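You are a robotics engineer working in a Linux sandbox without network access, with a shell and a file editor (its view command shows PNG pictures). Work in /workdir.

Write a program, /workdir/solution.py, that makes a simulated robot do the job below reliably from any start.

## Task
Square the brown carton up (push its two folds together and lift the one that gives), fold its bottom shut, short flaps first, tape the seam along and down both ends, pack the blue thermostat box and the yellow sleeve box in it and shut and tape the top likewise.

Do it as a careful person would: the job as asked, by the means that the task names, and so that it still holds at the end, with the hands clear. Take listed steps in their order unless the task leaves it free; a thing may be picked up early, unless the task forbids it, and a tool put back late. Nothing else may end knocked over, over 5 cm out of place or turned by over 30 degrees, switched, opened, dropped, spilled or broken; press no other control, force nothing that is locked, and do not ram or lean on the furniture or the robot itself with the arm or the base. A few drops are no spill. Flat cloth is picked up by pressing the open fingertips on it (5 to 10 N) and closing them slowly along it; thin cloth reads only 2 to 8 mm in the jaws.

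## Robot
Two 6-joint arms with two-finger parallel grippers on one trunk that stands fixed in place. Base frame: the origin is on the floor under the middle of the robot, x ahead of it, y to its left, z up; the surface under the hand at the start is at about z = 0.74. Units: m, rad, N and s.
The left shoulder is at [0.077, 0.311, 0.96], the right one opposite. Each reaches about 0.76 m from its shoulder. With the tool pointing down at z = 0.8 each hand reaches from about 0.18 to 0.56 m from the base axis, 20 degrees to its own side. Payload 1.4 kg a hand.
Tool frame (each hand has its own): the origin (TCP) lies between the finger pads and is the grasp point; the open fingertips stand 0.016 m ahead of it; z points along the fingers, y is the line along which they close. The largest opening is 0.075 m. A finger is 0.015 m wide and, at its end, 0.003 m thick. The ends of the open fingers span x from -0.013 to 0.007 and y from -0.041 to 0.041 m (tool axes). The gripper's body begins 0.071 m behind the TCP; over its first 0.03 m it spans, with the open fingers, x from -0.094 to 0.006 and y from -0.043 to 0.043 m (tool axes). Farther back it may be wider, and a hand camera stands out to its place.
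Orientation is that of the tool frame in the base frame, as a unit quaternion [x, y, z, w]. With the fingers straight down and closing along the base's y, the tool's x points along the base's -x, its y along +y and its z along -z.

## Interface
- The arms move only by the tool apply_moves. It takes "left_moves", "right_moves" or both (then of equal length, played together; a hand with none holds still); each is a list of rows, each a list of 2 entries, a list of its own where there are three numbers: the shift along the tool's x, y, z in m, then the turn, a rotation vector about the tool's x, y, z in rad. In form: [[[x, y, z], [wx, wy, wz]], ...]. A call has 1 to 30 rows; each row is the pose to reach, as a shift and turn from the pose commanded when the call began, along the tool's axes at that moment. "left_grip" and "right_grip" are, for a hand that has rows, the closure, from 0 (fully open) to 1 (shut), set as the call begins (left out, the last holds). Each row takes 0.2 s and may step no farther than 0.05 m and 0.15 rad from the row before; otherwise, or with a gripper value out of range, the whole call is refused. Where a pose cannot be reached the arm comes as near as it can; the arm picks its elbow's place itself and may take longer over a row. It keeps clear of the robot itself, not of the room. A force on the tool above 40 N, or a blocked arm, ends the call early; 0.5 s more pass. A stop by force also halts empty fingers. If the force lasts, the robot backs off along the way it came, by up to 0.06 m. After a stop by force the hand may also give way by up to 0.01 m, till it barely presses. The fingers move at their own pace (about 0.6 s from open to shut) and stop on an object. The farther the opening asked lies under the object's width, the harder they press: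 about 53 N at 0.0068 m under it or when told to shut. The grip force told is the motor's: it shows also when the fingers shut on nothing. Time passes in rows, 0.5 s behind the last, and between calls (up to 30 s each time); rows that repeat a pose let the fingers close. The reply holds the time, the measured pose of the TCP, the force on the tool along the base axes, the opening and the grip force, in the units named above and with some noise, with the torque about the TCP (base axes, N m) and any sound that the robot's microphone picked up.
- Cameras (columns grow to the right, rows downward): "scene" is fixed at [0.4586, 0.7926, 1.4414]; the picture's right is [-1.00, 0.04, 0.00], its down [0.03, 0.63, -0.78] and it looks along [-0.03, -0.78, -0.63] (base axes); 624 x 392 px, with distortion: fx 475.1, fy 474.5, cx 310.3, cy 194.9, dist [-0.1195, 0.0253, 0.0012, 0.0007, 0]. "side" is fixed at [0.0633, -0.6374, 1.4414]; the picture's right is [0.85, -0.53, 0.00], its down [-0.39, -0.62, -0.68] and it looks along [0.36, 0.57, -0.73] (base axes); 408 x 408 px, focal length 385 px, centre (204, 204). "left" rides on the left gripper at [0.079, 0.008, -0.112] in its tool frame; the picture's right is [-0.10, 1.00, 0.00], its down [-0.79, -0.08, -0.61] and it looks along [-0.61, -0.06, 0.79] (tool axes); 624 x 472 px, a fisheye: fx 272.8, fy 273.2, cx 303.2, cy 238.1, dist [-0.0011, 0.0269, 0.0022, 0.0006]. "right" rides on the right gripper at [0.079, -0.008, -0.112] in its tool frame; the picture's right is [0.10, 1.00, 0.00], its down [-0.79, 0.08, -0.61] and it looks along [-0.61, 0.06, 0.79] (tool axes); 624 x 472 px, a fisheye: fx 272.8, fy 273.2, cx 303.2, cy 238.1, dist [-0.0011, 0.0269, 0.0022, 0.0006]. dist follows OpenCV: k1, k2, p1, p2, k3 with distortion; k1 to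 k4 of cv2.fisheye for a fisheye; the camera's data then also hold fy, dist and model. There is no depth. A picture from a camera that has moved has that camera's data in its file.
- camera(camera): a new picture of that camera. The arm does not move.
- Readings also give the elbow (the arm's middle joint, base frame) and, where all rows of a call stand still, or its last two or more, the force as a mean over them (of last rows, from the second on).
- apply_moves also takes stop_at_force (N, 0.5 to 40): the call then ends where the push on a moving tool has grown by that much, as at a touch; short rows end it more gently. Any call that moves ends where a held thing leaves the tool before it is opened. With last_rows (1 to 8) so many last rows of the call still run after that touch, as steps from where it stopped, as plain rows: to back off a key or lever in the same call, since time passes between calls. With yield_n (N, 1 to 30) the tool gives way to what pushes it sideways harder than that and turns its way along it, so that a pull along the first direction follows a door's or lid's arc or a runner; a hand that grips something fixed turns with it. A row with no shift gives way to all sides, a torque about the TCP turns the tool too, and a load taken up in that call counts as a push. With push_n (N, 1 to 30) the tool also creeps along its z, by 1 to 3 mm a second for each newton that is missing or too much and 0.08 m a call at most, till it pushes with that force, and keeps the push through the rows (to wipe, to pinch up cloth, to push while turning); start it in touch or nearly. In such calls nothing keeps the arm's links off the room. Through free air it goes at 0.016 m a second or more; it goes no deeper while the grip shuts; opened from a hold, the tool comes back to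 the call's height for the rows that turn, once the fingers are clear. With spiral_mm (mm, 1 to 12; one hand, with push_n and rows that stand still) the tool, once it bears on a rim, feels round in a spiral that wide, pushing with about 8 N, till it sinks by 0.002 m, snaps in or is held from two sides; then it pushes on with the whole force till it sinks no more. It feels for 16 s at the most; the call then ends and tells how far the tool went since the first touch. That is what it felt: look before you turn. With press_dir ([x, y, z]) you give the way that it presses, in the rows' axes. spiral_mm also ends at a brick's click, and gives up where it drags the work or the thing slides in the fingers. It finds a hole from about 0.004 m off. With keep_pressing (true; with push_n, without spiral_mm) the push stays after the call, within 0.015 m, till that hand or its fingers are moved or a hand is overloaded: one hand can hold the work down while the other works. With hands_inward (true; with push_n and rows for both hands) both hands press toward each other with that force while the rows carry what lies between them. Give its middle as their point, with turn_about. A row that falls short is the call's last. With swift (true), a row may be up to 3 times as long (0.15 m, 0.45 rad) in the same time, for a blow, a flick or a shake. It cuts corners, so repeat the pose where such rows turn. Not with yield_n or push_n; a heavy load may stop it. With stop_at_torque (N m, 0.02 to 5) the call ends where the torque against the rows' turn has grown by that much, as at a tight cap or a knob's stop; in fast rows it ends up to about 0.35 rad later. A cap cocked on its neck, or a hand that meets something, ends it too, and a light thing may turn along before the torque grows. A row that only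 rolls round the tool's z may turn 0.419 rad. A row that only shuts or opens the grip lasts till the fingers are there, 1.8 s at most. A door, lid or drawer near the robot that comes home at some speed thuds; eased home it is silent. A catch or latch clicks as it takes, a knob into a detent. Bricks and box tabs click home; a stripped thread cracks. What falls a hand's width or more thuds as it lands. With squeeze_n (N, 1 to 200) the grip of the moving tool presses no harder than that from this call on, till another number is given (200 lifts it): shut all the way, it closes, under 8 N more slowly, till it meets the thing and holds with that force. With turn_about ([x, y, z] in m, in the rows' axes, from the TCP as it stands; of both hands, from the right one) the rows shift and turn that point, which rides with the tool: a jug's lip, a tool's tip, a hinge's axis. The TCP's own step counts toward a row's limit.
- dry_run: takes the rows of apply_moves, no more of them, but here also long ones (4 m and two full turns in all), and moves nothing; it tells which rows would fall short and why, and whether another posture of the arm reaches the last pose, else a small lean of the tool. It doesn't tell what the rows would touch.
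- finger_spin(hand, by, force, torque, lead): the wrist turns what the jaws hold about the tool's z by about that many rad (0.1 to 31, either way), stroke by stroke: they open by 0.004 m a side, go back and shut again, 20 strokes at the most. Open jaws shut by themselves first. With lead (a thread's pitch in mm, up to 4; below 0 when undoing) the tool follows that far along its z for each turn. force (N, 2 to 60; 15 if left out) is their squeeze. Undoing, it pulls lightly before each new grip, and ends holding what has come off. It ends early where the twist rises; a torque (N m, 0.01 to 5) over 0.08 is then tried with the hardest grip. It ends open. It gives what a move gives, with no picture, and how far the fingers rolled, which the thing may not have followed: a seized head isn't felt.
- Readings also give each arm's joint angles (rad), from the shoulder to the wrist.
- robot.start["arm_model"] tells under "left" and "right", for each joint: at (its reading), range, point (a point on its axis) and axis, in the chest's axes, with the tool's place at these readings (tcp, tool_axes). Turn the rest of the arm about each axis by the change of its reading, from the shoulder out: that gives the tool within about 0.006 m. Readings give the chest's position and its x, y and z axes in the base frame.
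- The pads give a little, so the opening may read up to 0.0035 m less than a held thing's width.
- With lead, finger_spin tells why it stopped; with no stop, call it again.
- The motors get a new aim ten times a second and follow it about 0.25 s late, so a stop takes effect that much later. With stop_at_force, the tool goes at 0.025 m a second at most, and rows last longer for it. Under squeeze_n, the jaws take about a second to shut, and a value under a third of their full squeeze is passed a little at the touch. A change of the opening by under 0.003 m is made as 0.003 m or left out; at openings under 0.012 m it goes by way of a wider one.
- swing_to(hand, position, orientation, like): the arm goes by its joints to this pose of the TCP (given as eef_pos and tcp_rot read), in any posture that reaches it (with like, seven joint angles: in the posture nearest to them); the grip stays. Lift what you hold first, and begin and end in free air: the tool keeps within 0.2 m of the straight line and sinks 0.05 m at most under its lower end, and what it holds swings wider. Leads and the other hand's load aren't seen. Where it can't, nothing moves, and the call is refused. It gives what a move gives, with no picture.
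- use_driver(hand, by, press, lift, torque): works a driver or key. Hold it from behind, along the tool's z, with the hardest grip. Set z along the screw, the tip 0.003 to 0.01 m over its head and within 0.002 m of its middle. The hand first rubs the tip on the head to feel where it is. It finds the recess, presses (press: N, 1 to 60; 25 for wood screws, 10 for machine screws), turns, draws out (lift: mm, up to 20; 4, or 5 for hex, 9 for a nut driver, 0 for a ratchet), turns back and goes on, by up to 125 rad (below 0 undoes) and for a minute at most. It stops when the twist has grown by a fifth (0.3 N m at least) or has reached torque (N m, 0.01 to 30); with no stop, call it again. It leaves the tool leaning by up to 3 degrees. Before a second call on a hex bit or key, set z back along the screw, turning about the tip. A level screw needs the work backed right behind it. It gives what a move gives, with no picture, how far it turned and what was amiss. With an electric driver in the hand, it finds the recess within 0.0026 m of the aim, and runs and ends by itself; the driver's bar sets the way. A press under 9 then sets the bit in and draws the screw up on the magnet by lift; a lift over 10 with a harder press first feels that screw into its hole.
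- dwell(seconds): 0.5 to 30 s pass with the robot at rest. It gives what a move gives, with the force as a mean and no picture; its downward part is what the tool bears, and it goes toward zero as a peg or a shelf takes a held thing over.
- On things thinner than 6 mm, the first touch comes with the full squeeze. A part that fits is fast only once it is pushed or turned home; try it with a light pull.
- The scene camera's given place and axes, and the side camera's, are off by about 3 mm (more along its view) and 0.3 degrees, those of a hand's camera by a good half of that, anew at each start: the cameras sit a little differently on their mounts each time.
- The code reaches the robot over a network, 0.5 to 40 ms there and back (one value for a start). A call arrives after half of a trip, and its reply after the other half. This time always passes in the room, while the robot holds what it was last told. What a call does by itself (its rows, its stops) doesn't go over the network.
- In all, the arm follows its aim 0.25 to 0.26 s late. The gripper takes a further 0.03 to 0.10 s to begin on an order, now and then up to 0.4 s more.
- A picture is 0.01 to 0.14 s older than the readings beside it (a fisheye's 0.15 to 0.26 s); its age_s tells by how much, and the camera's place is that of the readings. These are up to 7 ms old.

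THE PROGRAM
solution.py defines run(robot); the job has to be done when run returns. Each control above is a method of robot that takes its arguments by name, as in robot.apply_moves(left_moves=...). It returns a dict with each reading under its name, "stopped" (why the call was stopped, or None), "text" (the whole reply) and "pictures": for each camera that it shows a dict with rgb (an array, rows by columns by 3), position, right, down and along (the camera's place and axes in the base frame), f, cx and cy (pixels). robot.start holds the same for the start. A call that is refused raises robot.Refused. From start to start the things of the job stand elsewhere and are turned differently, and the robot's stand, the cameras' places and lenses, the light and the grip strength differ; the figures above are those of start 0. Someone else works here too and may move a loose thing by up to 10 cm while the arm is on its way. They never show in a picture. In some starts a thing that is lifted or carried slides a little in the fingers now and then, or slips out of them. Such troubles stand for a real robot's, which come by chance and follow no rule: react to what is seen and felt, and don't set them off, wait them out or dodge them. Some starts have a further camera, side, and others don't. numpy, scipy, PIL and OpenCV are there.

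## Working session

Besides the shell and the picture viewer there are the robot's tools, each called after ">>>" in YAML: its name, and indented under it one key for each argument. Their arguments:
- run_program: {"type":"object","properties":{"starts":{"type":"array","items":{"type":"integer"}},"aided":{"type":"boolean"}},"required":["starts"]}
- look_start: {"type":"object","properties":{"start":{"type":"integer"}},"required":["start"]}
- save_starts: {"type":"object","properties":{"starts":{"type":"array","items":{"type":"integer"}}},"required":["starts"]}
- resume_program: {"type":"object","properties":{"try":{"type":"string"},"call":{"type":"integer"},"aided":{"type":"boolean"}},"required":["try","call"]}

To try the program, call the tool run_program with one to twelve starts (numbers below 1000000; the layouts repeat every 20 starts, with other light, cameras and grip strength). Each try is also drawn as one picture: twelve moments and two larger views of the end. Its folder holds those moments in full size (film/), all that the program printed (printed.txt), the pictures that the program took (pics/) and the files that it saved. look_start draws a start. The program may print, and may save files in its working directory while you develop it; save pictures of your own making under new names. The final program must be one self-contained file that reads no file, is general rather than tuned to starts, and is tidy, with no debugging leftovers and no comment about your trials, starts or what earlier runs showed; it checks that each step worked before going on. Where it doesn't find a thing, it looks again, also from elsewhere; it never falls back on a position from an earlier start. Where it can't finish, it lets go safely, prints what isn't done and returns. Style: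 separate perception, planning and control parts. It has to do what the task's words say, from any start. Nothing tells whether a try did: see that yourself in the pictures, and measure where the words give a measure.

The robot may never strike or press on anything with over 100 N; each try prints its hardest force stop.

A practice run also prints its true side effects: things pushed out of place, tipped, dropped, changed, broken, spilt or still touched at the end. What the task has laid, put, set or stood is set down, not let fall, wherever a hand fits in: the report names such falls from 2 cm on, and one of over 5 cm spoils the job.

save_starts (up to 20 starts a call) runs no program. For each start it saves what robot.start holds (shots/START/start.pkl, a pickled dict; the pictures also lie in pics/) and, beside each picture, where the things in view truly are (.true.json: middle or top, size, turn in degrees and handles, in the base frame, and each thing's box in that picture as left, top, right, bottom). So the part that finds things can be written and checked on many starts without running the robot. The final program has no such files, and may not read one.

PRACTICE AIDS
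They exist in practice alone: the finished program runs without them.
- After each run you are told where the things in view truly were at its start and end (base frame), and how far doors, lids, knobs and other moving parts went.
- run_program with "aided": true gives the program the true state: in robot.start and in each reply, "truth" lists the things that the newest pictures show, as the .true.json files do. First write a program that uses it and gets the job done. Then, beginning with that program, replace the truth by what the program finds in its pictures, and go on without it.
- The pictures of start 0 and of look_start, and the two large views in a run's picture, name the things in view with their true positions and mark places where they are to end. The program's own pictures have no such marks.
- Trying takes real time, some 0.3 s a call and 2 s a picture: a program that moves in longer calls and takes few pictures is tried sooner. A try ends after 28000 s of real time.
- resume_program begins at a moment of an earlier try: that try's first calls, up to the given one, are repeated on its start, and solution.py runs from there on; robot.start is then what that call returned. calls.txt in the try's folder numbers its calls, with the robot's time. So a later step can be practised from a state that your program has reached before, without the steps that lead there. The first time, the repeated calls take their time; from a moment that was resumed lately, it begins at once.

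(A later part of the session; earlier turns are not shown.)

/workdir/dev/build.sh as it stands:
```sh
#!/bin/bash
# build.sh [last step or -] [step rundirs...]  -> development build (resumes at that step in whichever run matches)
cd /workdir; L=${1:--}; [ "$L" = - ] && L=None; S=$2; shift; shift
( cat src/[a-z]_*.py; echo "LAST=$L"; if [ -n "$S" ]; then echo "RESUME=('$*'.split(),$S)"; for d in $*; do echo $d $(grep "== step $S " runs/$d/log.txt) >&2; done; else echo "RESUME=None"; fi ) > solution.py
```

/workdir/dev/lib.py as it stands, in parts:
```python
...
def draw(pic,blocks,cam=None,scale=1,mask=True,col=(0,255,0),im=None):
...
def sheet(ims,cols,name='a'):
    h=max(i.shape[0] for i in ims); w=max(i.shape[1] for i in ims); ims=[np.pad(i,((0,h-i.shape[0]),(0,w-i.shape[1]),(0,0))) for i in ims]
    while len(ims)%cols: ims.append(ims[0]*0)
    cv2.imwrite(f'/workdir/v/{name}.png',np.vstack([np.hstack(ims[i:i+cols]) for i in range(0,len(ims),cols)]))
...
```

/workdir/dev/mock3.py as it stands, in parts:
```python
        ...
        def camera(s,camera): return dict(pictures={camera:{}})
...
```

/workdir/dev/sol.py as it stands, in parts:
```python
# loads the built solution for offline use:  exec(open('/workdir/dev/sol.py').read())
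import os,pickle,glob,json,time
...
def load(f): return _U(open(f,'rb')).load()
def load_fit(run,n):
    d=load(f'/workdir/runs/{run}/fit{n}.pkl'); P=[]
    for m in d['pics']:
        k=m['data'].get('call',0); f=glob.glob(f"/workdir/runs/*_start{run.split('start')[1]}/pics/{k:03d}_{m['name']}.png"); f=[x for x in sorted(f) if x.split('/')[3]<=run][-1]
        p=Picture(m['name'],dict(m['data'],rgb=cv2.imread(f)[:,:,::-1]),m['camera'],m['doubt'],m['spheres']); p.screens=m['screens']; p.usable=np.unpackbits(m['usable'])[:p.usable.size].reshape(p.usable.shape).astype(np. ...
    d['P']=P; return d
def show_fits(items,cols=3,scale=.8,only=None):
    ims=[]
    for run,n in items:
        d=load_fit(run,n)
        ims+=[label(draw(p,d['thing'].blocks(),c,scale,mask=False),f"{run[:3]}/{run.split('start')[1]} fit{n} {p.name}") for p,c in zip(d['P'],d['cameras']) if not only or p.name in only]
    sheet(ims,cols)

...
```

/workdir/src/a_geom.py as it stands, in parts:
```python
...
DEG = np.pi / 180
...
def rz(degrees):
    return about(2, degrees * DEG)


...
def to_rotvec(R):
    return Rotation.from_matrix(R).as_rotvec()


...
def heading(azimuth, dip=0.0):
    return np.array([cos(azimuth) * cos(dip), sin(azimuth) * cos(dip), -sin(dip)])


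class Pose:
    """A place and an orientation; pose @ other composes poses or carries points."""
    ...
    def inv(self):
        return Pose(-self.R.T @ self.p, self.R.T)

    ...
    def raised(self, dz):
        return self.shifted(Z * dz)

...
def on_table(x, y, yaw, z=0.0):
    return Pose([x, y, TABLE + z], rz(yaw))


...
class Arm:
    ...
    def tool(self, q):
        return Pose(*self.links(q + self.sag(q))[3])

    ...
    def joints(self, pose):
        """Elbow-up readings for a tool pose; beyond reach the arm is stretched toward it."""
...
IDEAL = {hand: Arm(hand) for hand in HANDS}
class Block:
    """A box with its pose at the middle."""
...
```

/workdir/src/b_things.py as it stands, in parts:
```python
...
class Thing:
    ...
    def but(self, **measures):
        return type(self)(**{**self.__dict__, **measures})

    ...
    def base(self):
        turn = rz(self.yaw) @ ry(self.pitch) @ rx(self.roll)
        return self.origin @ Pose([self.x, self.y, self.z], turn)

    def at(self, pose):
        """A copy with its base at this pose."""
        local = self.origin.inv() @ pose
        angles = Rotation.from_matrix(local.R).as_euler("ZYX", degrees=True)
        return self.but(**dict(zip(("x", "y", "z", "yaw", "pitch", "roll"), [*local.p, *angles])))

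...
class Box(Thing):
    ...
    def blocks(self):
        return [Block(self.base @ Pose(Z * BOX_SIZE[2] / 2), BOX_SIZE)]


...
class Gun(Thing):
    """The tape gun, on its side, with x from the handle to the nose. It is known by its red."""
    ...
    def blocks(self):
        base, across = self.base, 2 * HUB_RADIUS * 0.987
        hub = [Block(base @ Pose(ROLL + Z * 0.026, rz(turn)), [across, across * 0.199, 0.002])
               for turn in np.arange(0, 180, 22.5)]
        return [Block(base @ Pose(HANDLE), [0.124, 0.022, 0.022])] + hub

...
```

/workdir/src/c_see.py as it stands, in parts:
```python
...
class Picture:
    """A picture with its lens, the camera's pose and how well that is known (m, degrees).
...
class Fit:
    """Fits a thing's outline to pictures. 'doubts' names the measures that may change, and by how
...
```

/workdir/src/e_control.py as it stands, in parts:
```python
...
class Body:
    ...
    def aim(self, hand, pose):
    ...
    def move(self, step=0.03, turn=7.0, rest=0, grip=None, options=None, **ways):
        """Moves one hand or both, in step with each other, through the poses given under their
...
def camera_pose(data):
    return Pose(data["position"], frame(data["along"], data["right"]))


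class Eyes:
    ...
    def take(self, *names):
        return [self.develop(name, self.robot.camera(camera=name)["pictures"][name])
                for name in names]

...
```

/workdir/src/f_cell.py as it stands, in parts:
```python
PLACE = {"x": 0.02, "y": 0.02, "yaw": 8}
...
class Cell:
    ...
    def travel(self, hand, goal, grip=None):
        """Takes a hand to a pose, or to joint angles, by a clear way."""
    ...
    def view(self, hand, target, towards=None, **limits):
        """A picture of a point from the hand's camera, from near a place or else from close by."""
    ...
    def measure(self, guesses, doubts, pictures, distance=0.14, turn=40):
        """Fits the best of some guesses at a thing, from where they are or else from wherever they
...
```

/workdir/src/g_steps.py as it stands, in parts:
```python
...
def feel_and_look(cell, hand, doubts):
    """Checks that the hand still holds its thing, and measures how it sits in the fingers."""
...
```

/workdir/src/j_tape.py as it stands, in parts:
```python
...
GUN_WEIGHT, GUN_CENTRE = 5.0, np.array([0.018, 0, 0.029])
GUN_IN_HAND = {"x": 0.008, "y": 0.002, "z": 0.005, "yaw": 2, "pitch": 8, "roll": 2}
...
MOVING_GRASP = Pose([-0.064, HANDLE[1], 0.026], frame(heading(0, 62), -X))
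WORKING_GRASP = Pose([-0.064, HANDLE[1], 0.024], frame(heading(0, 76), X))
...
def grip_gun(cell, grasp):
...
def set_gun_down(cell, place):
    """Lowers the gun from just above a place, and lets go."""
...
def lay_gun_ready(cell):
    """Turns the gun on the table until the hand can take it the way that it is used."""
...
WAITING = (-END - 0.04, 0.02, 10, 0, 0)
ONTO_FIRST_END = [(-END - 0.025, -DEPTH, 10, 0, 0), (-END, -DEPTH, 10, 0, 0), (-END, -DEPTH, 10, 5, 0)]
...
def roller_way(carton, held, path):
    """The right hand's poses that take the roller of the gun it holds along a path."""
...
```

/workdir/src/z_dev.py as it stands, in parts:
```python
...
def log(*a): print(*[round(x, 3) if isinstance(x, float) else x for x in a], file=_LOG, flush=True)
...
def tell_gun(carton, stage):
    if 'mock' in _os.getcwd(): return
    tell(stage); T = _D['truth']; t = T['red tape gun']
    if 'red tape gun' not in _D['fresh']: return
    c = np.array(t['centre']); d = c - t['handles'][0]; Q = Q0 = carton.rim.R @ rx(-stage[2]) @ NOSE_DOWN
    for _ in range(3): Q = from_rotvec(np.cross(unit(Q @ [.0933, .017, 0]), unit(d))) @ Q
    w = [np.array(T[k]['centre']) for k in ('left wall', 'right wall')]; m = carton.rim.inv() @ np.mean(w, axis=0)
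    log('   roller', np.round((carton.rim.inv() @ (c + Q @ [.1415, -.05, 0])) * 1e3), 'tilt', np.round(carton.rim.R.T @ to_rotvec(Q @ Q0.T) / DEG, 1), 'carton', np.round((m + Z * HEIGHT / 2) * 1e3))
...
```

```bash
cd /workdir && ls runs/055_start19 | head -30; tail -5 runs/055_start19/calls.txt | cut -c1-400; grep -h -A3 "roller" runs/038*/printed.txt runs/038*/log.txt 2>/dev/null | cut -c1-200 | head -30; grep -n "def loaded" -A12 dev/ctl.py dev/kin.py dev/exp21.py | cut -c1-220
```

```text
calls.txt
film
film.png
fit1.pkl
fit10.pkl
fit11.pkl
fit12.pkl
fit13.pkl
fit2.pkl
fit3.pkl
fit4.pkl
fit5.pkl
fit6.pkl
fit7.pkl
fit8.pkl
fit9.pkl
log.txt
pics
printed.txt
solution.py
step8.pkl
step9.pkl
240 367.7 s apply_moves
241 367.8 s camera
242 367.8 s camera
243 367.8 s camera
244 367.8 s camera
  roller [-0.0102 -0.1661  0.0624] tilt [-3.7237  2.8826 -1.6734]
 r [140] t=263.7 p [ 0.4913 -0.2416  1.1716] err [ -0.4   2.8 -21.1] [0.5 5.1 0. ] F [2.3, -0.2, -1.1] w 0.0218
  roller [ 0.0017 -0.1616  0.0483] tilt [-0.1564 -0.3905  0.0833]
 r [142] t=264.5 p [ 0.4909 -0.2416  1.1721] err [  0.1   3.1 -22.2] [0.4 5.  0.1] F [1.2, -0.1, -6.7] w 0.0218
  roller [ 0.0009 -0.161   0.0483] tilt [-0.1564 -0.3905  0.0833]
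[array([ 0.0023,  0.0112, -0.0107]), array([ 0.0677, -0.0435,  0.0278])]
 l [144] t=266.0 p [ 0.352  -0.1085  0.9832] err [ 1.3 -1.6  6.8] [-0.3  0.8  0.2] F [-5.1, 3.8, 2.8] w 0.0
# [145] 0.05 carton [0.342, -0.156, 0.866] -54.0 90 | bbf=49 btf=0 bw=93 fbf=44 ftf=1 lbf=102 ltf=-1 lw=87 rbf=102 rtf=1 rw=87
--
  roller [ 0.0015 -0.1291 -0.0473] tilt [0.4105 0.1752 0.0365]
 r [163] t=278.8 p [ 0.4594 -0.2122  1.0718] err [ 10.7 -12.3  -8.7] [-4.8 -2.6 -4.8] F [-0.5, -3.1, -2.8] w 0.0218
   TEXT ['heard: rip']
  roller [ 0.0008 -0.1217 -0.0515] tilt [-0.1567  0.1747 -0.0864]
# [164] wall carton [0.333, -0.162, 0.866] -54.0 90 | bbf=90 btf=-2 bw=93 fbf=91 ftf=8 lbf=102 ltf=-1 lw=87 rbf=102 rtf=1 rw=87
 r [165] t=281.1 p [ 0.4582 -0.2126  1.1121] err [ 10.4 -12.7  -9.9] [-4.9 -2.3 -4.8] F [4.4, -4.7, -7.1] w 0.0218
   TEXT ['heard: rip']
  roller [-0.0006 -0.1219 -0.0115] tilt [-0.1567  0.1747 -0.0864]
# [166] up carton [0.333, -0.162, 0.866] -54.0 90 | bbf=90 btf=-2 bw=93 fbf=91 ftf=8 lbf=102 ltf=-1 lw=87 rbf=102 rtf=1 rw=87
 r [167] t=285.9 p [ 0.4408 -0.188   1.136 ] err [0.9 2.5 4.7] [-0.5 -1.9 -0.1] F [-1.5, -1.4, 5.5] w 0.0218
   TEXT ['heard: rip']
  roller [ 0.0044 -0.0906  0.0134] tilt [ 0.4087 -0.956   0.3757]
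# [168] down carton [0.333, -0.163, 0.866] -54.0 90 | bbf=91 btf=-3 bw=93 fbf=91 ftf=8 lbf=102 ltf=-1 lw=87 rbf=102 rtf=1 rw=87
 r [169] t=287.2 p [ 0.4329 -0.1712  1.1245] err [1.7 2.  4.9] [ 0.8 -1.2 -0.5] F [-3.2, 0.2, 0.6] w 0.0218
   TEXT ['heard: rip']
  roller [ 0.0087 -0.0077  0.013 ] tilt [ 0.8676 -1.0148  0.0076]
# [170] top carton [0.333, -0.163, 0.866] -54.0 90 | bbf=91 btf=-3 bw=93 fbf=91 ftf=8 lbf=102 ltf=-1 lw=87 rbf=102 rtf=1 rw=87
 l [172] t=291.4 p [ 0.4084 -0.0317  0.931 ] err [  1.6 -12.1  23.6] [-5.8  1.3  0.6] F [2.5, 2.7, 16.9] w 0.0
  roller [ 0.0062 -0.0047  0.0129] tilt [0.8677 0.1912 0.002 ]
# [173] keep carton [0.335, -0.161, 0.866] -54.0 90 | bbf=91 btf=-1 bw=93 fbf=91 ftf=7 lbf=102 ltf=-1 lw=87 rbf=102 rtf=1 rw=87
 r [175] t=298.0 p [0.2923 0.0144 1.1117] err [ 0.9 -0.1  0.9] [-2.  -2.3 -0.1] F [-0.3, -4.1, 1.5] w 0.0218
dev/kin.py:53:def loaded(h,P,*loads):
dev/kin.py-54-    """pose to command so that the tool rests at P while it exerts the forces (F, at point)"""
dev/kin.py-55-    q=ik(h,*P)
dev/kin.py-56-    if q is None: return P
dev/kin.py-57-    w=sum(np.r_[F,np.cross(np.asarray(at)-P[0],F)] for F,at in loads)
dev/kin.py-58-    return fk(h,q+jac(h,q).T@w/KJ)
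```

```bash
cd /workdir && dev/sp <<'E'
c=load('/workdir/runs/055_start19/step9.pkl')[0]
f=load('/workdir/runs/055_start19/fit13.pkl'); k=load('/workdir/runs/055_start19/fit11.pkl')['thing']
held=f['thing'].but(origin=Pose()); nom=Gun(origin=Pose()).at(WORKING_GRASP.inv()); print(held.__dict__, nom.__dict__)
arm=c.body.arms['right']
for H,st in ((nom,WAITING),(held,ONTO_FIRST_END[0])):
    w=roller_way(k,H,[st])[0]; q=arm.joints(w); c.body.carried['right']=[(5.,nom.base@GUN_CENTRE)]
    a=c.body.aim('right',w); qa=IDEAL['right'].joints(a)
    print('wanted',w.p,'ideal-frame',IDEAL['right'].tool(q).p,'aim',a.p,'q',q,'dq',(qa-q)/DEG)
print('tool at picture',f['thing'].origin.p, f['truth']['red tape gun'])
d=f['pics'][0]['data']; qr=IDEAL['right'].joints(camera_pose(d)@c.eyes.mounts['right'].inv())
w=roller_way(k,nom,[WAITING])[0]; print('read - wanted',(qr-arm.joints(w))/DEG)
g=f['thing']; print(g.base.p, g.base@[-.0933,-.017,.029], g.base@[0,0,.029])
show_fits([('055_start19',13)],scale=1)
E
```

```text
{'x': 0.061744517067172384, 'y': -0.016849300761184283, 'yaw': -1.218461150232539, 'origin': <__main__.Pose object at 0x7fee0635fd10>, 'z': 0.04641356776095497, 'pitch': -10.28859380478587, 'roll': 179.7843969998979} {'origin': <__main__.Pose object at 0x7fee0635fe30>, 'x': 0.05629280098723307, 'y': -0.01699999999996548, 'z': 0.03877009874896387, 'yaw': 0.0, 'pitch': -13.999999999985707, 'roll': 180.0}
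wanted [ 0.476 -0.188  1.144] ideal-frame [ 0.459 -0.187  1.168] aim [ 0.461 -0.186  1.204] q [ 0.074 -0.263  1.919  0.12   0.967 -0.31 ] dq [-0.    -1.041 -1.247 -5.106 -0.349 -1.11 ]
wanted [ 0.458 -0.184  1.07 ] ideal-frame [ 0.44  -0.184  1.094] aim [ 0.445 -0.183  1.13 ] q [ 0.074 -0.341  2.329 -0.286  0.949 -0.246] dq [ 0.    -1.002 -1.26  -5.257 -0.307 -1.029]
tool at picture [ 0.477 -0.188  1.159] {'name': 'red tape gun', 'centre': [0.49, -0.211, 1.1], 'size': [0.307, 0.125, 0.058], 'yaw': -35.0, 'tilt': 93, 'foot_top_z': [0.935, 1.264], 'handles': [[0.463, -0.186, 1.187]]}
read - wanted [-0.123 -0.55  -0.903 -1.104  0.048  0.354]
[ 0.521 -0.191  1.093] [ 0.478 -0.179  1.181] [ 0.499 -0.209  1.094]Traceback (most recent call last):
  File "/tmp/s2.py", line 14, in <module>
    show_fits([('055_start19',13)],scale=1)
    ~~~~~~~~~^^^^^^^^^^^^^^^^^^^^^^^^^^^^^^
  File "<string>", line 17, in show_fits
  File "<string>", line 11, in load_fit
IndexError: list index out of range
```

```bash
cd /workdir && ls runs/055_start19/pics | tr '\n' ' '; cat runs/055_start19/pics/$(ls runs/055_start19/pics | grep json | tail -1) | head -c 600; grep -n "camera" runs/055_start19/calls.txt | tail -32 | tr '\n' ' '; sed -n '/def rq(/,$p' dev/lib.py | head -60
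```

```text
188_right.json 188_right.png 193_scene.json 193_scene.png 194_left.json 194_left.png 195_right.json 195_right.png 198_scene.json 198_scene.png 200_scene.json 200_scene.png 201_left.json 201_left.png 207_scene.json 207_scene.png 210_scene.json 210_scene.png 211_right.json 211_right.png 215_scene.json 215_scene.png 219_scene.json 219_scene.png 224_scene.json 224_scene.png 225_scene.json 225_scene.png 226_right.json 226_right.png 228_right.json 228_right.png 229_scene.json 229_scene.png 230_side.json 230_side.png 232_scene.json 232_scene.png 233_right.json 233_right.png 237_right.json 237_right.png 242_scene.json 242_scene.png 243_right.json 243_right.png 244_scene.json 244_scene.png 245_right.json 245_right.png 247_right.json 247_right.png 252_scene.json 252_scene.png 253_left.json 253_left.png 254_right.json 254_right.png 256_scene.json 256_scene.png 257_left.json 257_left.png 258_right.json 258_right.png 260_scene.json 260_scene.png 261_right.json 261_right.png 267_right.json 267_right.png 270_scene.json 270_scene.png 272_scene.json 272_scene.png 274_scene.json 274_scene.png 275_scene.json 275_scene.png 276_left.json 276_left.png 277_right.json 277_right.png {"position": [0.3373, -0.2366, 1.0932], "right": [-0.7067, 0.6872, -0.1684], "down": [-0.4903, -0.3041, 0.8168], "along": [0.5101, 0.6597, 0.5518], "f": 272.8, "cx": 303.2, "cy": 238.1, "fy": 273.2, "dist": [-0.0011, 0.0269, 0.0022, 0.0006], "model": "fisheye", "age_s": 0.242}180:180 263.6 s camera 184:184 272.2 s camera 188:188 277.6 s camera 193:193 290.2 s camera 194:194 290.3 s camera 195:195 290.3 s camera 197:197 294.7 s camera 198:198 294.8 s camera 199:199 294.8 s camera 201:201 297.2 s camera 202:202 297.3 s camera 206:206 305.0 s camera 211:211 311.5 s camera 212:212 311.6 s camera 213:213 311.7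 s camera 214:214 311.7 s camera 216:216 317.5 s camera 220:220 332.3 s camera 221:221 332.3 s camera 222:222 332.4 s camera 224:224 337.2 s camera 225:225 337.3 s camera 226:226 337.3 s camera 228:228 342.1 s camera 229:229 342.1 s camera 235:235 358.8 s camera 237:237 361.1 s camera 239:239 364.8 s camera 241:241 367.8 s camera 242:242 367.8 s camera 243:243 367.8 s camera 244:244 367.8 s camera def rq(r,h):
    a=list(r[h+'_joint angles']); return np.array(a[:2]+a[3:])
def rpose(r,h): return Pose(r[h+'_eef_pos'],Rotation.from_quat(r[h+'_tcp_rot']).as_matrix())
def campose(d): return Pose(d['position'],frame(d['along'],d['right']))
def draw(pic,blocks,cam=None,scale=1,mask=True,col=(0,255,0),im=None):
    cam=cam or pic.camera
    if im is None:
        im=np.asarray(pic.data['rgb'])[:,:,::-1].astype(float); im=255*(im/255)**.8
        if mask: im[pic.usable<.5]*=[1,.7,.7]
        im=cv2.resize(im.astype(np.uint8),None,fx=scale,fy=scale,interpolation=cv2.INTER_CUBIC if scale>1 else cv2.INTER_AREA)
    if blocks:
        n,s,o=outline(pic,cam,blocks)
        for u in pic.project(place_spots(blocks,n,s),cam): cv2.circle(im,tuple((((u+.5)*scale-.5)*8).round().astype(int)),8,col,-1,cv2.LINE_AA,3)
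    return im
def sheet(ims,cols,name='a'):
    h=max(i.shape[0] for i in ims); w=max(i.shape[1] for i in ims); ims=[np.pad(i,((0,h-i.shape[0]),(0,w-i.shape[1]),(0,0))) for i in ims]
    while len(ims)%cols: ims.append(ims[0]*0)
    cv2.imwrite(f'/workdir/v/{name}.png',np.vstack([np.hstack(ims[i:i+cols]) for i in range(0,len(ims),cols)]))
def label(im,t):
    cv2.putText(im,str(t),(4,14),0,.45,(0,255,255),1,cv2.LINE_AA); return im
def true_flat(T):
    c=np.array(T['brown carton']['centre']); parts=[(np.array(T[k]['centre']),l) for k,l in (('brown carton back wall',(0,-.15)),('brown carton back top flap',(.088,-.15)),('brown carton back bottom flap',(-.088,-.15)),('brown carton front top flap',(.088,0)),('brown carton front bottom flap',(-.088,0)),('brown carton left wall',(0,.03)),('brown carton right wall',(0,-.18)),('brown carton',(0,0))) if k in T]
    A=np.array([complex(*p[:2]) for p,l in parts]); B=np.array([complex(*l) for p,l in parts]); w=((A-A.mean())*np.conj(B-B.mean())).sum(); w/=abs(w); m=A.mean()+w*(-.075j-B.mean())
    return Carton(x=m.real,y=m.imag,yaw=np.angle(w)/DEG,lying=True,wall=2.)
def shot(s):
    r=pickle.load(open(f'/workdir/shots/{s}/start.pkl','rb')); T={t['name']:t for f in glob.glob(f'/workdir/shots/{s}/pics/*.true.json') for t in json.load(open(f))['things']}
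    return r,T
def old_pic(f,doubt=(.006,3.)):
    d=pickle.load(open(f,'rb')); T={t['name']:t for t in d['truth']}; r=d['last']; nm=f.split('/')[-1].split('_')[1]
    sp=[IDEAL[h].spheres(rq(r,h),hand_spheres(r[h+'_gripper_width'])) for h in HANDS if h!=nm]; sp=(np.vstack([a for a,b in sp]),np.concatenate([b for a,b in sp]))
    p=Picture(nm,d['pic'],campose(d['pic']),doubt if nm in HANDS else (.003,.3),sp)
    if nm in HANDS: p.hide_gripper(rpose(r,nm),r[nm+'_gripper_width'])
    return p,T,r

def both_spheres(r,skip=None):
    sp=[IDEAL[h].spheres(rq(r,h),hand_spheres(r[h+'_gripper_width'])) for h in HANDS if h!=skip]; return (np.vstack([a for a,b in sp]),np.concatenate([b for a,b in sp]))
def shot_pics(r):
    P=[]
    for n,d in r['pictures'].items():
        p=Picture(n,d,campose(d),(.004,3.) if n in HANDS else (.003,.3),both_spheres(r,n))
        if n in HANDS: p.hide_gripper(rpose(r,n),.075)
        P.append(p)
    return P
def true_things(T):
    o={}
    if 'brown carton' in T: o['carton']=true_flat(T)
    for n,k in (('blue thermostat box','blue'),('yellow sleeve box','yellow')):
        if n in T: o[k]=Box(x=T[n]['centre'][0],y=T[n]['centre'][1],yaw=T[n]['yaw'],colour=k)
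    if 'red tape gun' in T: t=T['red tape gun']; o['gun']=Gun(x=t['centre'][0],y=t['centre'][1],yaw=t['yaw'])
    if 'leaflet' in T: t=T['leaflet']; c=np.array(t['centre'])-heading(t['yaw']+90)*.0965; o['leaflet']=Leaflet(x=c[0],y=c[1],yaw=t['yaw']+90)
    return o
```

```bash
cd /workdir && python3 - <<'E'
s=open('dev/sol.py').read()
a=s.index("        k=m['data'].get('call',0)"); b=s.index("        p=Picture(m['name']")
s=s[:a]+"""        k=m['data'].get('call',0); C=[int(l.split()[0]) for l in open(f'/workdir/runs/{run}/calls.txt') if l.strip().endswith('camera')]; F=sorted(glob.glob(f'/workdir/runs/{run}/pics/*.png'),key=lambda x:int(x.split('/')[-1].split('_')[0]))
        f=F[len(F)-(len(C)-C.index(k))]; assert f.endswith(m['name']+'.png'),(f,k)
"""+s[b:]
open('dev/sol.py','w').write(s)
E
dev/sp <<'E'
d=load_fit('055_start19',13); p=d['P'][0]; nom=Gun(origin=Pose()).at(WORKING_GRASP.inv()).but(origin=d['thing'].origin)
im=draw(p,d['thing'].blocks(),d['cameras'][0],2,mask=True); im=draw(p,nom.blocks(),p.camera,2,col=(255,255,0),im=im); sheet([im],1)
E
```

```text
(no output)
```

View /workdir/v/a.png

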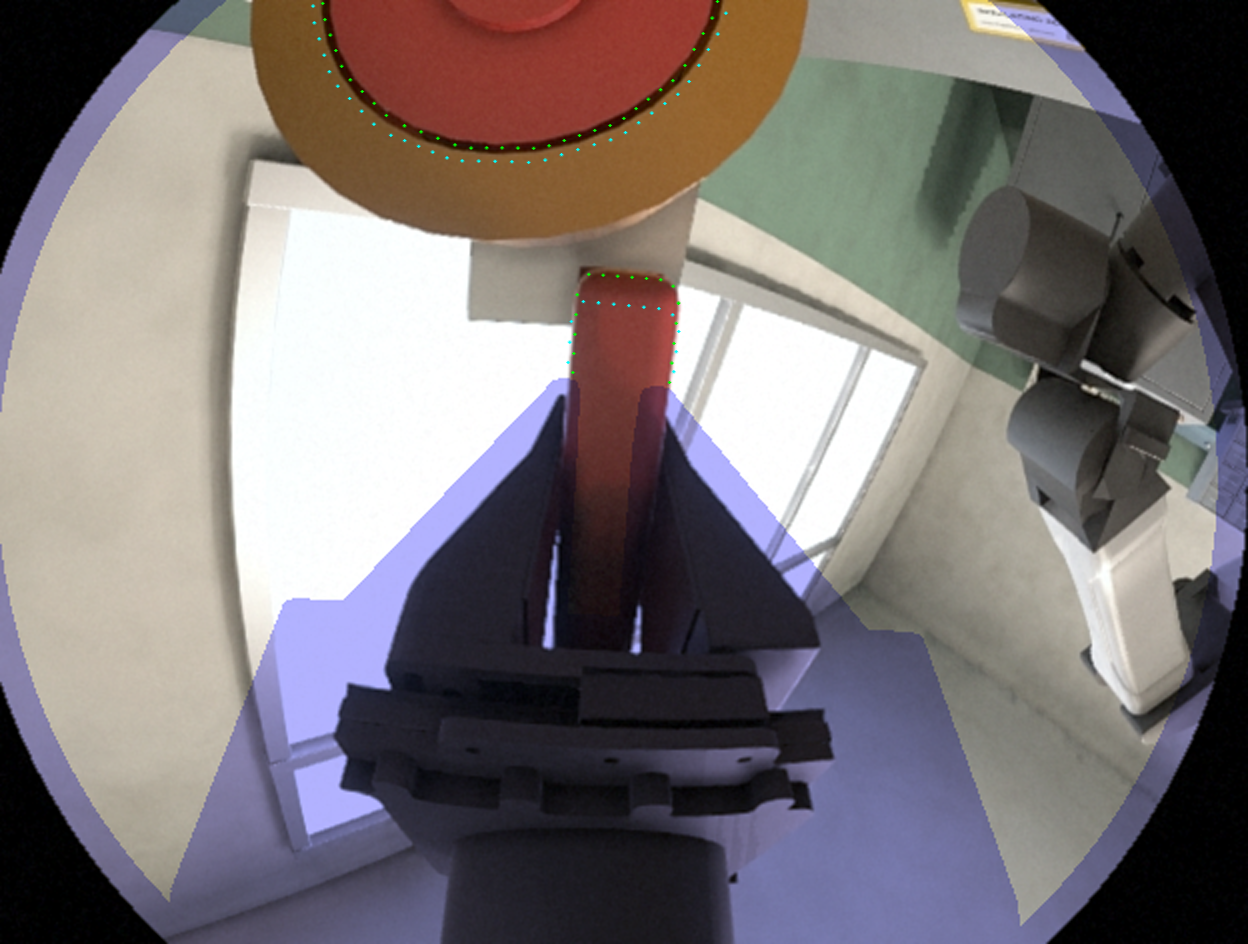

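```bash
cd /workdir && cat > src/x_exp.py <<'E'

def tape_seam(cell):
    body=cell.body
    lay_gun_ready(cell)
    g=cell.things['tape gun']; mid=g.base@[-.01,0,.04]
    for az,el,d in ((0,60,.2),(90,50,.2),(180,50,.2),(-90,55,.2),(135,35,.22),(-135,40,.22)):
        try: P=cell.view('right',mid,mid+d*heading(g.yaw+az,-el),near=.14,far=.26,steepness=28,gap=.03)
        except Trouble: continue
        cell.measure([g],PLACE,P+cell.eyes.take('scene'))
    k=cell.things['carton']
    for grasp in (MOVING_GRASP,WORKING_GRASP):
        place=grip_gun(cell,grasp); nom=cell.held['right']
        def see(tag):
            log(tag); cell.held['right']=nom; cell.eyes.take('scene'); feel_and_look(cell,'right',GUN_IN_HAND); cell.held['right']=nom
        see('on table')
        body.move(step=0.015, rest=3, right=[place.raised(0.06) @ grasp]); see('lifted')
        if grasp is WORKING_GRASP:
            cell.travel("right", roller_way(k, nom, [WAITING])[0]); see('waiting')
            for st in ((0,.1,0,0,0),(.1,.1,52,0,0),WAITING):
                body.move(step=0.015, rest=3, right=roller_way(k,nom,[(st[0],.1,*st[2:])])); see(st); tell_gun(k,(st[0],.1,*st[2:]))
            cell.travel("right", place.raised(0.05) @ nom.base.inv())
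        set_gun_down(cell,place)
E
dev/build.sh 10 9 055_start19
```

```text
055_start19 == step 9 tape_seam at call 193 t=290 real=133
```

>>> resume_program:
  try: "055_start19"
  call: 193
  aided: true

```text
start 19: the program ran to its end; ended at 413 s after 97 calls; force stops 0; side effects: none; picture: runs/056_start19/film.png
truly, at the start (base frame, m): brown carton middle [0.4, -0.152, 0.742], turned -87.0 degrees; blue thermostat box middle [0.406, 0.105, 0.76], turned -89.0 degrees; brown carton inside top [0.356, -0.154, 0.818], turned -87.0 degrees; yellow sleeve box middle [0.52, 0.207, 0.76], turned -124.0 degrees; brown carton left bottom flap middle [0.314, -0.127, 0.748], turned to 0.0 degrees (shut 90.0, open 0.0); brown carton front bottom flap middle [0.312, -0.157, 0.742], turned to 0.0 degrees (shut 90.0, open 0.0); brown carton left wall middle [0.399, -0.122, 0.748], turned to 2.0 degrees (shut 90.0, open 0.0); brown carton back bottom flap middle [0.32, -0.306, 0.751], turned to 0.0 degrees (shut 90.0, open 0.0); brown carton left top flap middle [0.484, -0.118, 0.748], turned to 0.0 degrees (shut 90.0, open 0.0); brown carton back wall middle [0.408, -0.302, 0.751], turned to 178.0 degrees (shut 90.0, open 0.0); brown carton front top flap middle [0.489, -0.147, 0.742], turned to 0.0 degrees (shut 90.0, open 0.0); brown carton right bottom flap middle [0.325, -0.336, 0.744], turned to -0.0 degrees (shut 90.0, open 0.0); brown carton right wall middle [0.41, -0.332, 0.744], turned to 2.0 degrees (shut 90.0, open 0.0); brown carton back top flap middle [0.497, -0.297, 0.751], turned to 0.0 degrees (shut 90.0, open 0.0)
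truly, at the end (base frame, m): brown carton middle [0.303, -0.124, 0.866], turned -49.0 degrees; blue thermostat box middle [0.338, 0.203, 0.76], turned 0.0 degrees; yellow sleeve box middle [0.504, 0.204, 0.76], turned -180.0 degrees; brown carton left bottom flap middle [0.316, -0.021, 0.916], turned to 85.8 degrees (shut 90.0, open 0.0); brown carton left wall middle [0.291, 0.007, 0.866], turned to 89.9 degrees (shut 90.0, open 0.0); red tape gun middle [0.481, -0.592, 0.769], turned 37.0 degrees; brown carton front bottom flap middle [0.321, -0.108, 0.947], turned to 39.2 degrees (shut 90.0, open 0.0); brown carton back bottom flap middle [0.401, -0.039, 0.947], turned to 39.2 degrees (shut 90.0, open 0.0); brown carton left top flap middle [0.291, 0.008, 0.782], turned to -1.4 degrees (shut 90.0, open 0.0); brown carton back wall middle [0.419, -0.024, 0.866], turned to 90.1 degrees (shut 90.0, open 0.0); brown carton right bottom flap middle [0.406, -0.126, 0.916], turned to 85.8 degrees (shut 90.0, open 0.0); brown carton front top flap middle [0.303, -0.123, 0.778], turned to 1.4 degrees (shut 90.0, open 0.0); brown carton back top flap middle [0.419, -0.024, 0.778], turned to 0.9 degrees (shut 90.0, open 0.0); brown carton right wall middle [0.431, -0.155, 0.866], turned to 89.9 degrees (shut 90.0, open 0.0); brown carton right top flap middle [0.43, -0.154, 0.782], turned to 1.0 degrees (shut 90.0, open 0.0)
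truly, parts that move: brown carton left bottom flap turns from 90 (shut) to 0 (open) degrees: 0 at the start, 0 to 99.2 on the way, 85.8 at the end; brown carton front bottom flap turns from 90 (shut) to 0 (open) degrees: 0 at the start, -1.5 to 79.3 on the way, 39.2 at the end; brown carton left wall turns from 90 (shut) to 0 (open) degrees: 2 at the start, 2 to 89.9 on the way, 89.9 at the end; brown carton back bottom flap turns from 90 (shut) to 0 (open) degrees: 0 at the start, -2 to 80.2 on the way, 39.2 at the end; brown carton left top flap turns from 90 (shut) to 0 (open) degrees: 0 at the start, -1.4 to 0 on the way, -1.4 at the end; brown carton back wall turns from 90 (shut) to 0 (open) degrees: 178 at the start, 90.1 to 178 on the way, 90.1 at the end; brown carton front top flap turns from 90 (shut) to 0 (open) degrees: 0 at the start, -0.7 to 2.8 on the way, 1.4 at the end; brown carton right bottom flap turns from 90 (shut) to 0 (open) degrees: -0 at the start, -0 to 100.4 on the way, 85.8 at the end
```

```bash
cd /workdir && W=190 dev/lg 056_start19 9 '^#|^T|roller|^on|^lif|^wai|!!' | cut -c1-190; dev/sp <<'E'
show_fits([('056_start19',n) for n in (9,10,11,12,14,15)],cols=3,scale=.8,only=['right'])
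E
```

```text
# [196] fit1 tape g q=0.89 sc16/17 ri8/10 x=0.516 y=-0.571 yaw=17 sd5.0 err [1. 1. 0.] yaw 0.3 tilt 0 handle [1. 1. 0.]
# [200] fit2 tape g q=0.95 ri47/50 sc16/17 si10/10 x=0.514 y=-0.572 yaw=17 sd2.9 err [-1. -0.  0.] yaw -0.0 tilt 0 handle [-1.  0.  0.]
# [203] fit3 tape g q=0.79 sc4/4 ri53/68 x=0.512 y=-0.574 yaw=17 sd2.5 err [-3. -2.  0.] yaw -0.2 tilt 0 handle [-3. -1.  0.]
# [207] fit4 tape g q=0.67 ri30/45 x=-0.044 y=0.017 z=0.056 yaw=181 pitch=-29 roll=181 sd1.5 err [-3. -2.  1.] yaw -1.0 tilt 1 handle [-3. -2.  0.]
# [213] fit5 tape g q=0.86 sc2/2 ri55/64 x=0.480 y=-0.581 yaw=35 sd2.6 err [-1. -1.  0.] yaw 0.4 tilt 0 handle [-2. -0.  0.]
# [215] fit6 tape g q=0.85 sc2/2 ri54/64 x=0.480 y=-0.581 yaw=35 sd2.6 err [-1. -1.  0.] yaw 0.4 tilt 0 handle [-2. -0.  0.]
# [218] fit7 tape g q=0.89 ri54/62 sc14/14 x=0.487 y=-0.577 yaw=36 sd2.3 err [6. 3. 0.] yaw 1.1 tilt 0 handle [7. 3. 0.]
# [221] fit8 tape g q=0.78 ri56/74 sc13/14 x=0.480 y=-0.581 yaw=36 sd2.4 err [-1. -1.  0.] yaw 1.1 tilt 0 handle [-1. -1.  0.]
# [224] fit9 tape g q=0.78 ri36/48 sc11/12 x=0.478 y=-0.581 yaw=36 sd3.4 err [-3. -1.  0.] yaw 1.1 tilt 0 handle [-3. -1.  0.]
# [227] fit10 tape g q=0.91 ri63/70 sc14/15 x=0.480 y=-0.580 yaw=36 sd2.4 err [-1.  0.  0.] yaw 0.7 tilt 0 handle [-0.  1.  0.]
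# [230] fit11 tape g q=0.59 ri28/55 sc12/13 x=0.478 y=-0.580 yaw=36 sd3.1 err [-3. -0.  0.] yaw 1.3 tilt 0 handle [-2. -0.  0.]
# [233] fit12 tape g q=0.92 ri55/60 sc11/12 x=0.479 y=-0.582 yaw=35 sd2.7 err [-2. -2.  0.] yaw 0.4 tilt 0 handle [-3. -0.  0.]
# [236] fit13 tape g q=0.81 sc4/4 ri51/64 x=0.479 y=-0.581 yaw=35 sd2.5 err [-2. -1.  0.] yaw 0.4 tilt 0 handle [-2. -0.  0.]
on table
# [240] fit14 tape g q=0.71 ri30/42 x=-0.049 y=0.016 z=0.049 yaw=181 pitch=-25 roll=181 sd1.6 err [-1. -2.  6.] yaw -1.0 tilt 0 handle [-3. -1.  2.]
lifted
# [243] fit15 tape g q=0.64 ri28/44 x=-0.045 y=0.017 z=0.054 yaw=181 pitch=-28 roll=181 sd1.7 err [-0. -1.  1.] yaw -0.2 tilt 1 handle [-1. -1.  1.]
# [244] fit16 tape g q=0.61 ri28/46 x=-0.045 y=0.017 z=0.055 yaw=181 pitch=-28 roll=181 sd1.6 err [-0. -1.  1.] yaw -0.1 tilt 1 handle [-1. -1.  1.]
# [250] fit17 tape g q=0.86 sc2/2 ri57/67 x=0.478 y=-0.583 yaw=36 sd2.6 err [-2. -1.  0.] yaw -0.2 tilt 0 handle [-1. -0.  0.]
# [254] fit18 tape g q=0.92 sc0/0 ri73/79 x=0.477 y=-0.583 yaw=36 sd2.4 err [-3. -1.  0.] yaw -0.3 tilt 0 handle [-3. -0.  0.]
on table
# [258] fit19 tape g q=0.98 ri48/49 x=0.062 y=-0.017 z=0.044 yaw=-0 pitch=-9 roll=180 sd1.5 err [ 1.  2. -3.] yaw 1.2 tilt 0 handle [  2.   1. -11.]
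lifted
# [261] fit20 tape g q=0.98 ri48/49 x=0.062 y=-0.017 z=0.045 yaw=-1 pitch=-9 roll=180 sd1.5 err [ 2.  2. -1.] yaw 1.4 tilt 1 handle [  3.   1. -10.]
waiting
# [265] fit21 tape g q=0.98 ri49/50 x=0.060 y=-0.017 z=0.047 yaw=-1 pitch=-11 roll=180 sd1.4 err [ 9.  1. -6.] yaw -25.5 tilt 92 handle [14.  7. -6.]
# [268] fit22 tape g q=0.98 ri47/48 x=0.060 y=-0.017 z=0.047 yaw=-1 pitch=-11 roll=180 sd1.5 err [11.  0. -3.] yaw 63.0 tilt 94 handle [17.  6. -4.]
T [269] (0, 0.1, 0, 0, 0) [0.303, -0.124, 0.866] -49.0 90 bbf=39 fbf=39 lbf=86 lw=90 rbf=86 rw=90
   roller [ 13.   4. 115.] tilt [-1.6 -4.7  0.8] carton [-4. 10.  0.]
# [272] fit23 tape g q=1.00 ri48/48 x=0.061 y=-0.017 z=0.046 yaw=-1 pitch=-10 roll=180 sd1.5 err [13. -4.  3.] yaw -8.1 tilt 91 handle [21.  2.  2.]
T [273] (0.1, 0.1, 52, 0, 0) [0.303, -0.124, 0.866] -49.0 90 bbf=39 fbf=39 lbf=86 lw=90 rbf=86 rw=90
   roller [  3. 104. 101.] tilt [-0.3 -1.2  2.3] carton [-4. 10.  0.]
# [277] fit24 tape g q=0.98 ri48/49 x=0.061 y=-0.017 z=0.046 yaw=-1 pitch=-11 roll=180 sd1.5 err [10. -1. -6.] yaw -26.2 tilt 93 handle [17.  6. -6.]
T [278] (-0.1606, 0.1, 10, 0, 0) [0.303, -0.124, 0.866] -49.0 90 bbf=39 fbf=39 lbf=86 lw=90 rbf=86 rw=90
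   roller [  10. -164.  120.] tilt [-2.9 -4.5  1.7] carton [-4. 10.  0.]
# [281] fit25 tape g q=0.98 ri48/49 x=0.062 y=-0.017 z=0.045 yaw=-1 pitch=-9 roll=180 sd1.5 err [ 2.  2. -2.] yaw 0.6 tilt 2 handle [  3.   2. -12.]
# [287] fit26 tape g q=0.90 sc0/1 ri71/78 x=0.479 y=-0.592 yaw=37 sd2.4 err [-2. -0.  0.] yaw 0.1 tilt 0 handle [-3.  0.  0.]
```

View /workdir/v/a.png

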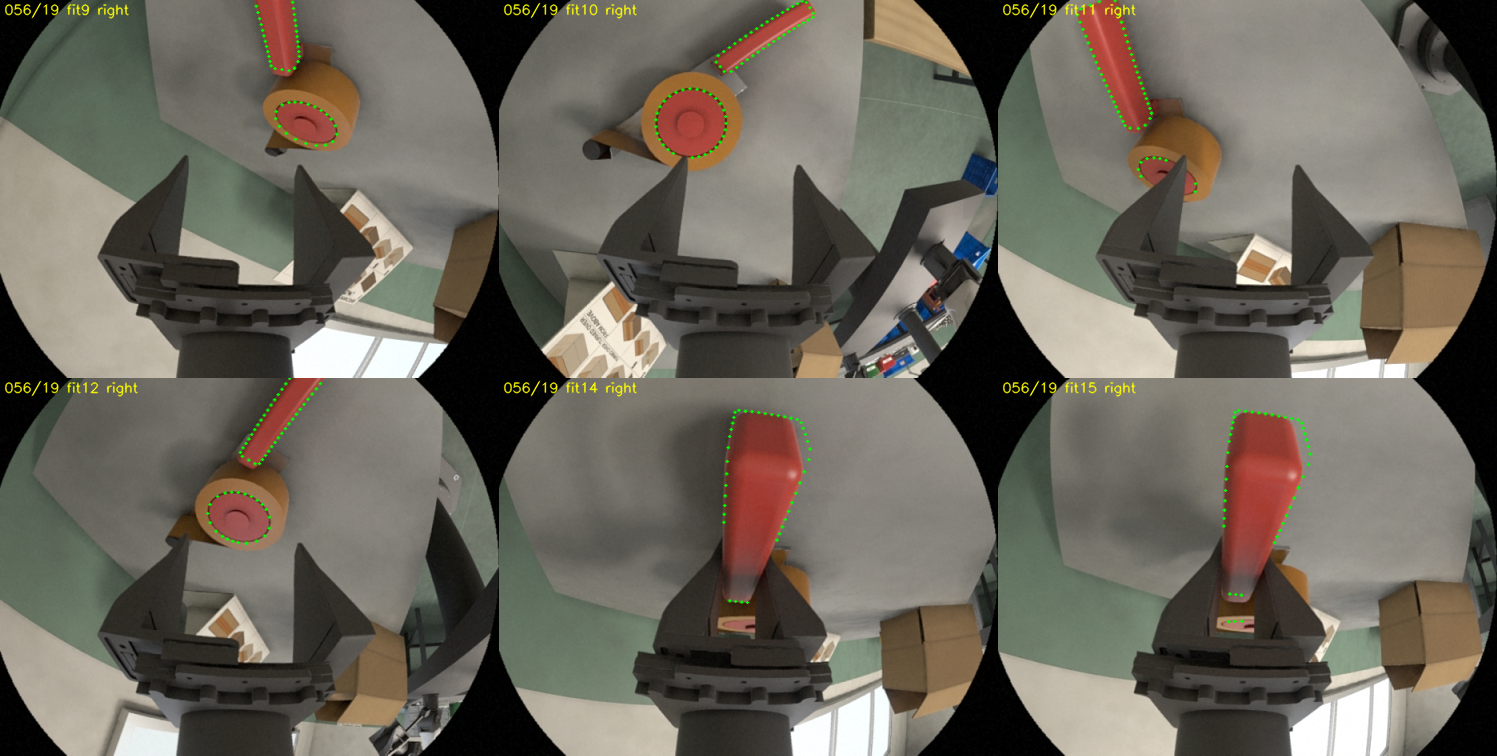

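```bash
cd /workdir && dev/sp <<'E'
class G2(Gun):
    x0,x1,hy,w,hz,h,c,uz,ur,ux,uy=-.153,-.029,-.017,.022,.029,.022,.002,.055,.037,.035,.009
    def blocks(s):
        base,a=s.base,2*s.ur*.987
        hub=[Block(base@Pose([s.ux,s.uy,s.uz],rz(t)),[a,a*.199,.001]) for t in np.arange(0,180,22.5)]
        m=base@Pose([(s.x0+s.x1)/2,s.hy,s.hz]); L=s.x1-s.x0
        return [Block(m,[L,s.w,s.h-2*s.c]),Block(m,[L,s.w-2*s.c,s.h])]+hub
P=[]
for n in (2,3,5,7,8,9,10,11,12,13,14,17,18,19,26):
    d=load_fit('056_start19',n); p=[p for p in d['P'] if p.name=='right'][0]; t=d['truth']['red tape gun']
    c=np.array(t['centre']); hd=c-t['handles'][0]; yaw=np.arctan2(hd[1],hd[0])/DEG-np.arctan2(.017,.0933)/DEG
    G=on_table(c[0],c[1],(t['yaw']+yaw)/2); M=on_table(.5,-.9,0)@G.inv()
    p.camera=M@p.camera; p.spheres=(np.zeros((1,3)),np.zeros(1)); p.screens=[]; p.doubt=(.002,.4); P.append(p)
g=G2(x=.5,y=-.9)
f=Fit(g,dict(x0=.004,x1=.005,hy=.002,w=.003,hz=.003,h=.006,c=.002,uz=.004,ur=.002,ux=.002,uy=.002),P,(16,10,6,4,4))
print({k:(round(getattr(f.thing,k)*1e3,1),round(f.errors[k]*1e3,1)) for k in f.names},f.quality,f.match,f.seen)
for p,c in zip(P,f.cameras): print(np.round((c.p-p.camera.p)*1e3,1),np.round(to_rotvec(c.R@p.camera.R.T)/DEG,1),end=' | ')
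sheet([draw(P[i],f.thing.blocks(),f.cameras[i],1,mask=False) for i in (5,7,10,13)],2)
E
```

```text
{'x0': (-150.9, 3.2), 'x1': (-25.7, 3.2), 'hy': (-16.9, 0.6), 'w': (22.0, 3.0), 'hz': (31.1, 0.8), 'h': (22.0, 6.0), 'c': (2.0, 2.0), 'uz': (50.8, 0.8), 'ur': (37.0, 2.0), 'ux': (34.2, 0.7), 'uy': (9.7, 0.6)} 0.8879668049792531 [51 61 59 54 79 38 68 37 60 58 28 59 77 50 77] [51 65 63 60 97 49 71 63 61 62 49 63 80 50 80]
[-0.4 -0.1  0.2] [-0.  0.  0.] | [-0.4  0.1  0.4] [-0.  -0.   0.2] | [-0.7  0.1 -0.4] [-0.   0.1  0. ] | [-4.1  1.2  0.2] [ 0.1  0.5 -0.2] | [0.5 1.6 0.4] [ 0.1 -0.3 -0.1] | [-0.2  0.2  0.1] [-0.  -0.1  0. ] | [-0.2 -0.2  0.5] [-0. -0. -0.] | [-0.   0.4 -0.6] [ 0.1 -0.1 -0.1] | [ 0.1 -0.2  0.1] [-0.  -0.1  0. ] | [-0.6 -0.2 -0. ] [-0.  0.  0.] | [ 4.3 -1.3  0.3] [-0.1 -0.2 -0. ] | [-0.7 -0.4 -0.5] [-0.   0.1  0.1] | [ 1.4 -0.6  0.2] [-0.1 -0.2  0.2] | [-0.2 -0.7 -0.3] [-0.1  0.1 -0.1] | [ 1.  -0.6 -0.3] [-0.1 -0.1  0.1] | 
```

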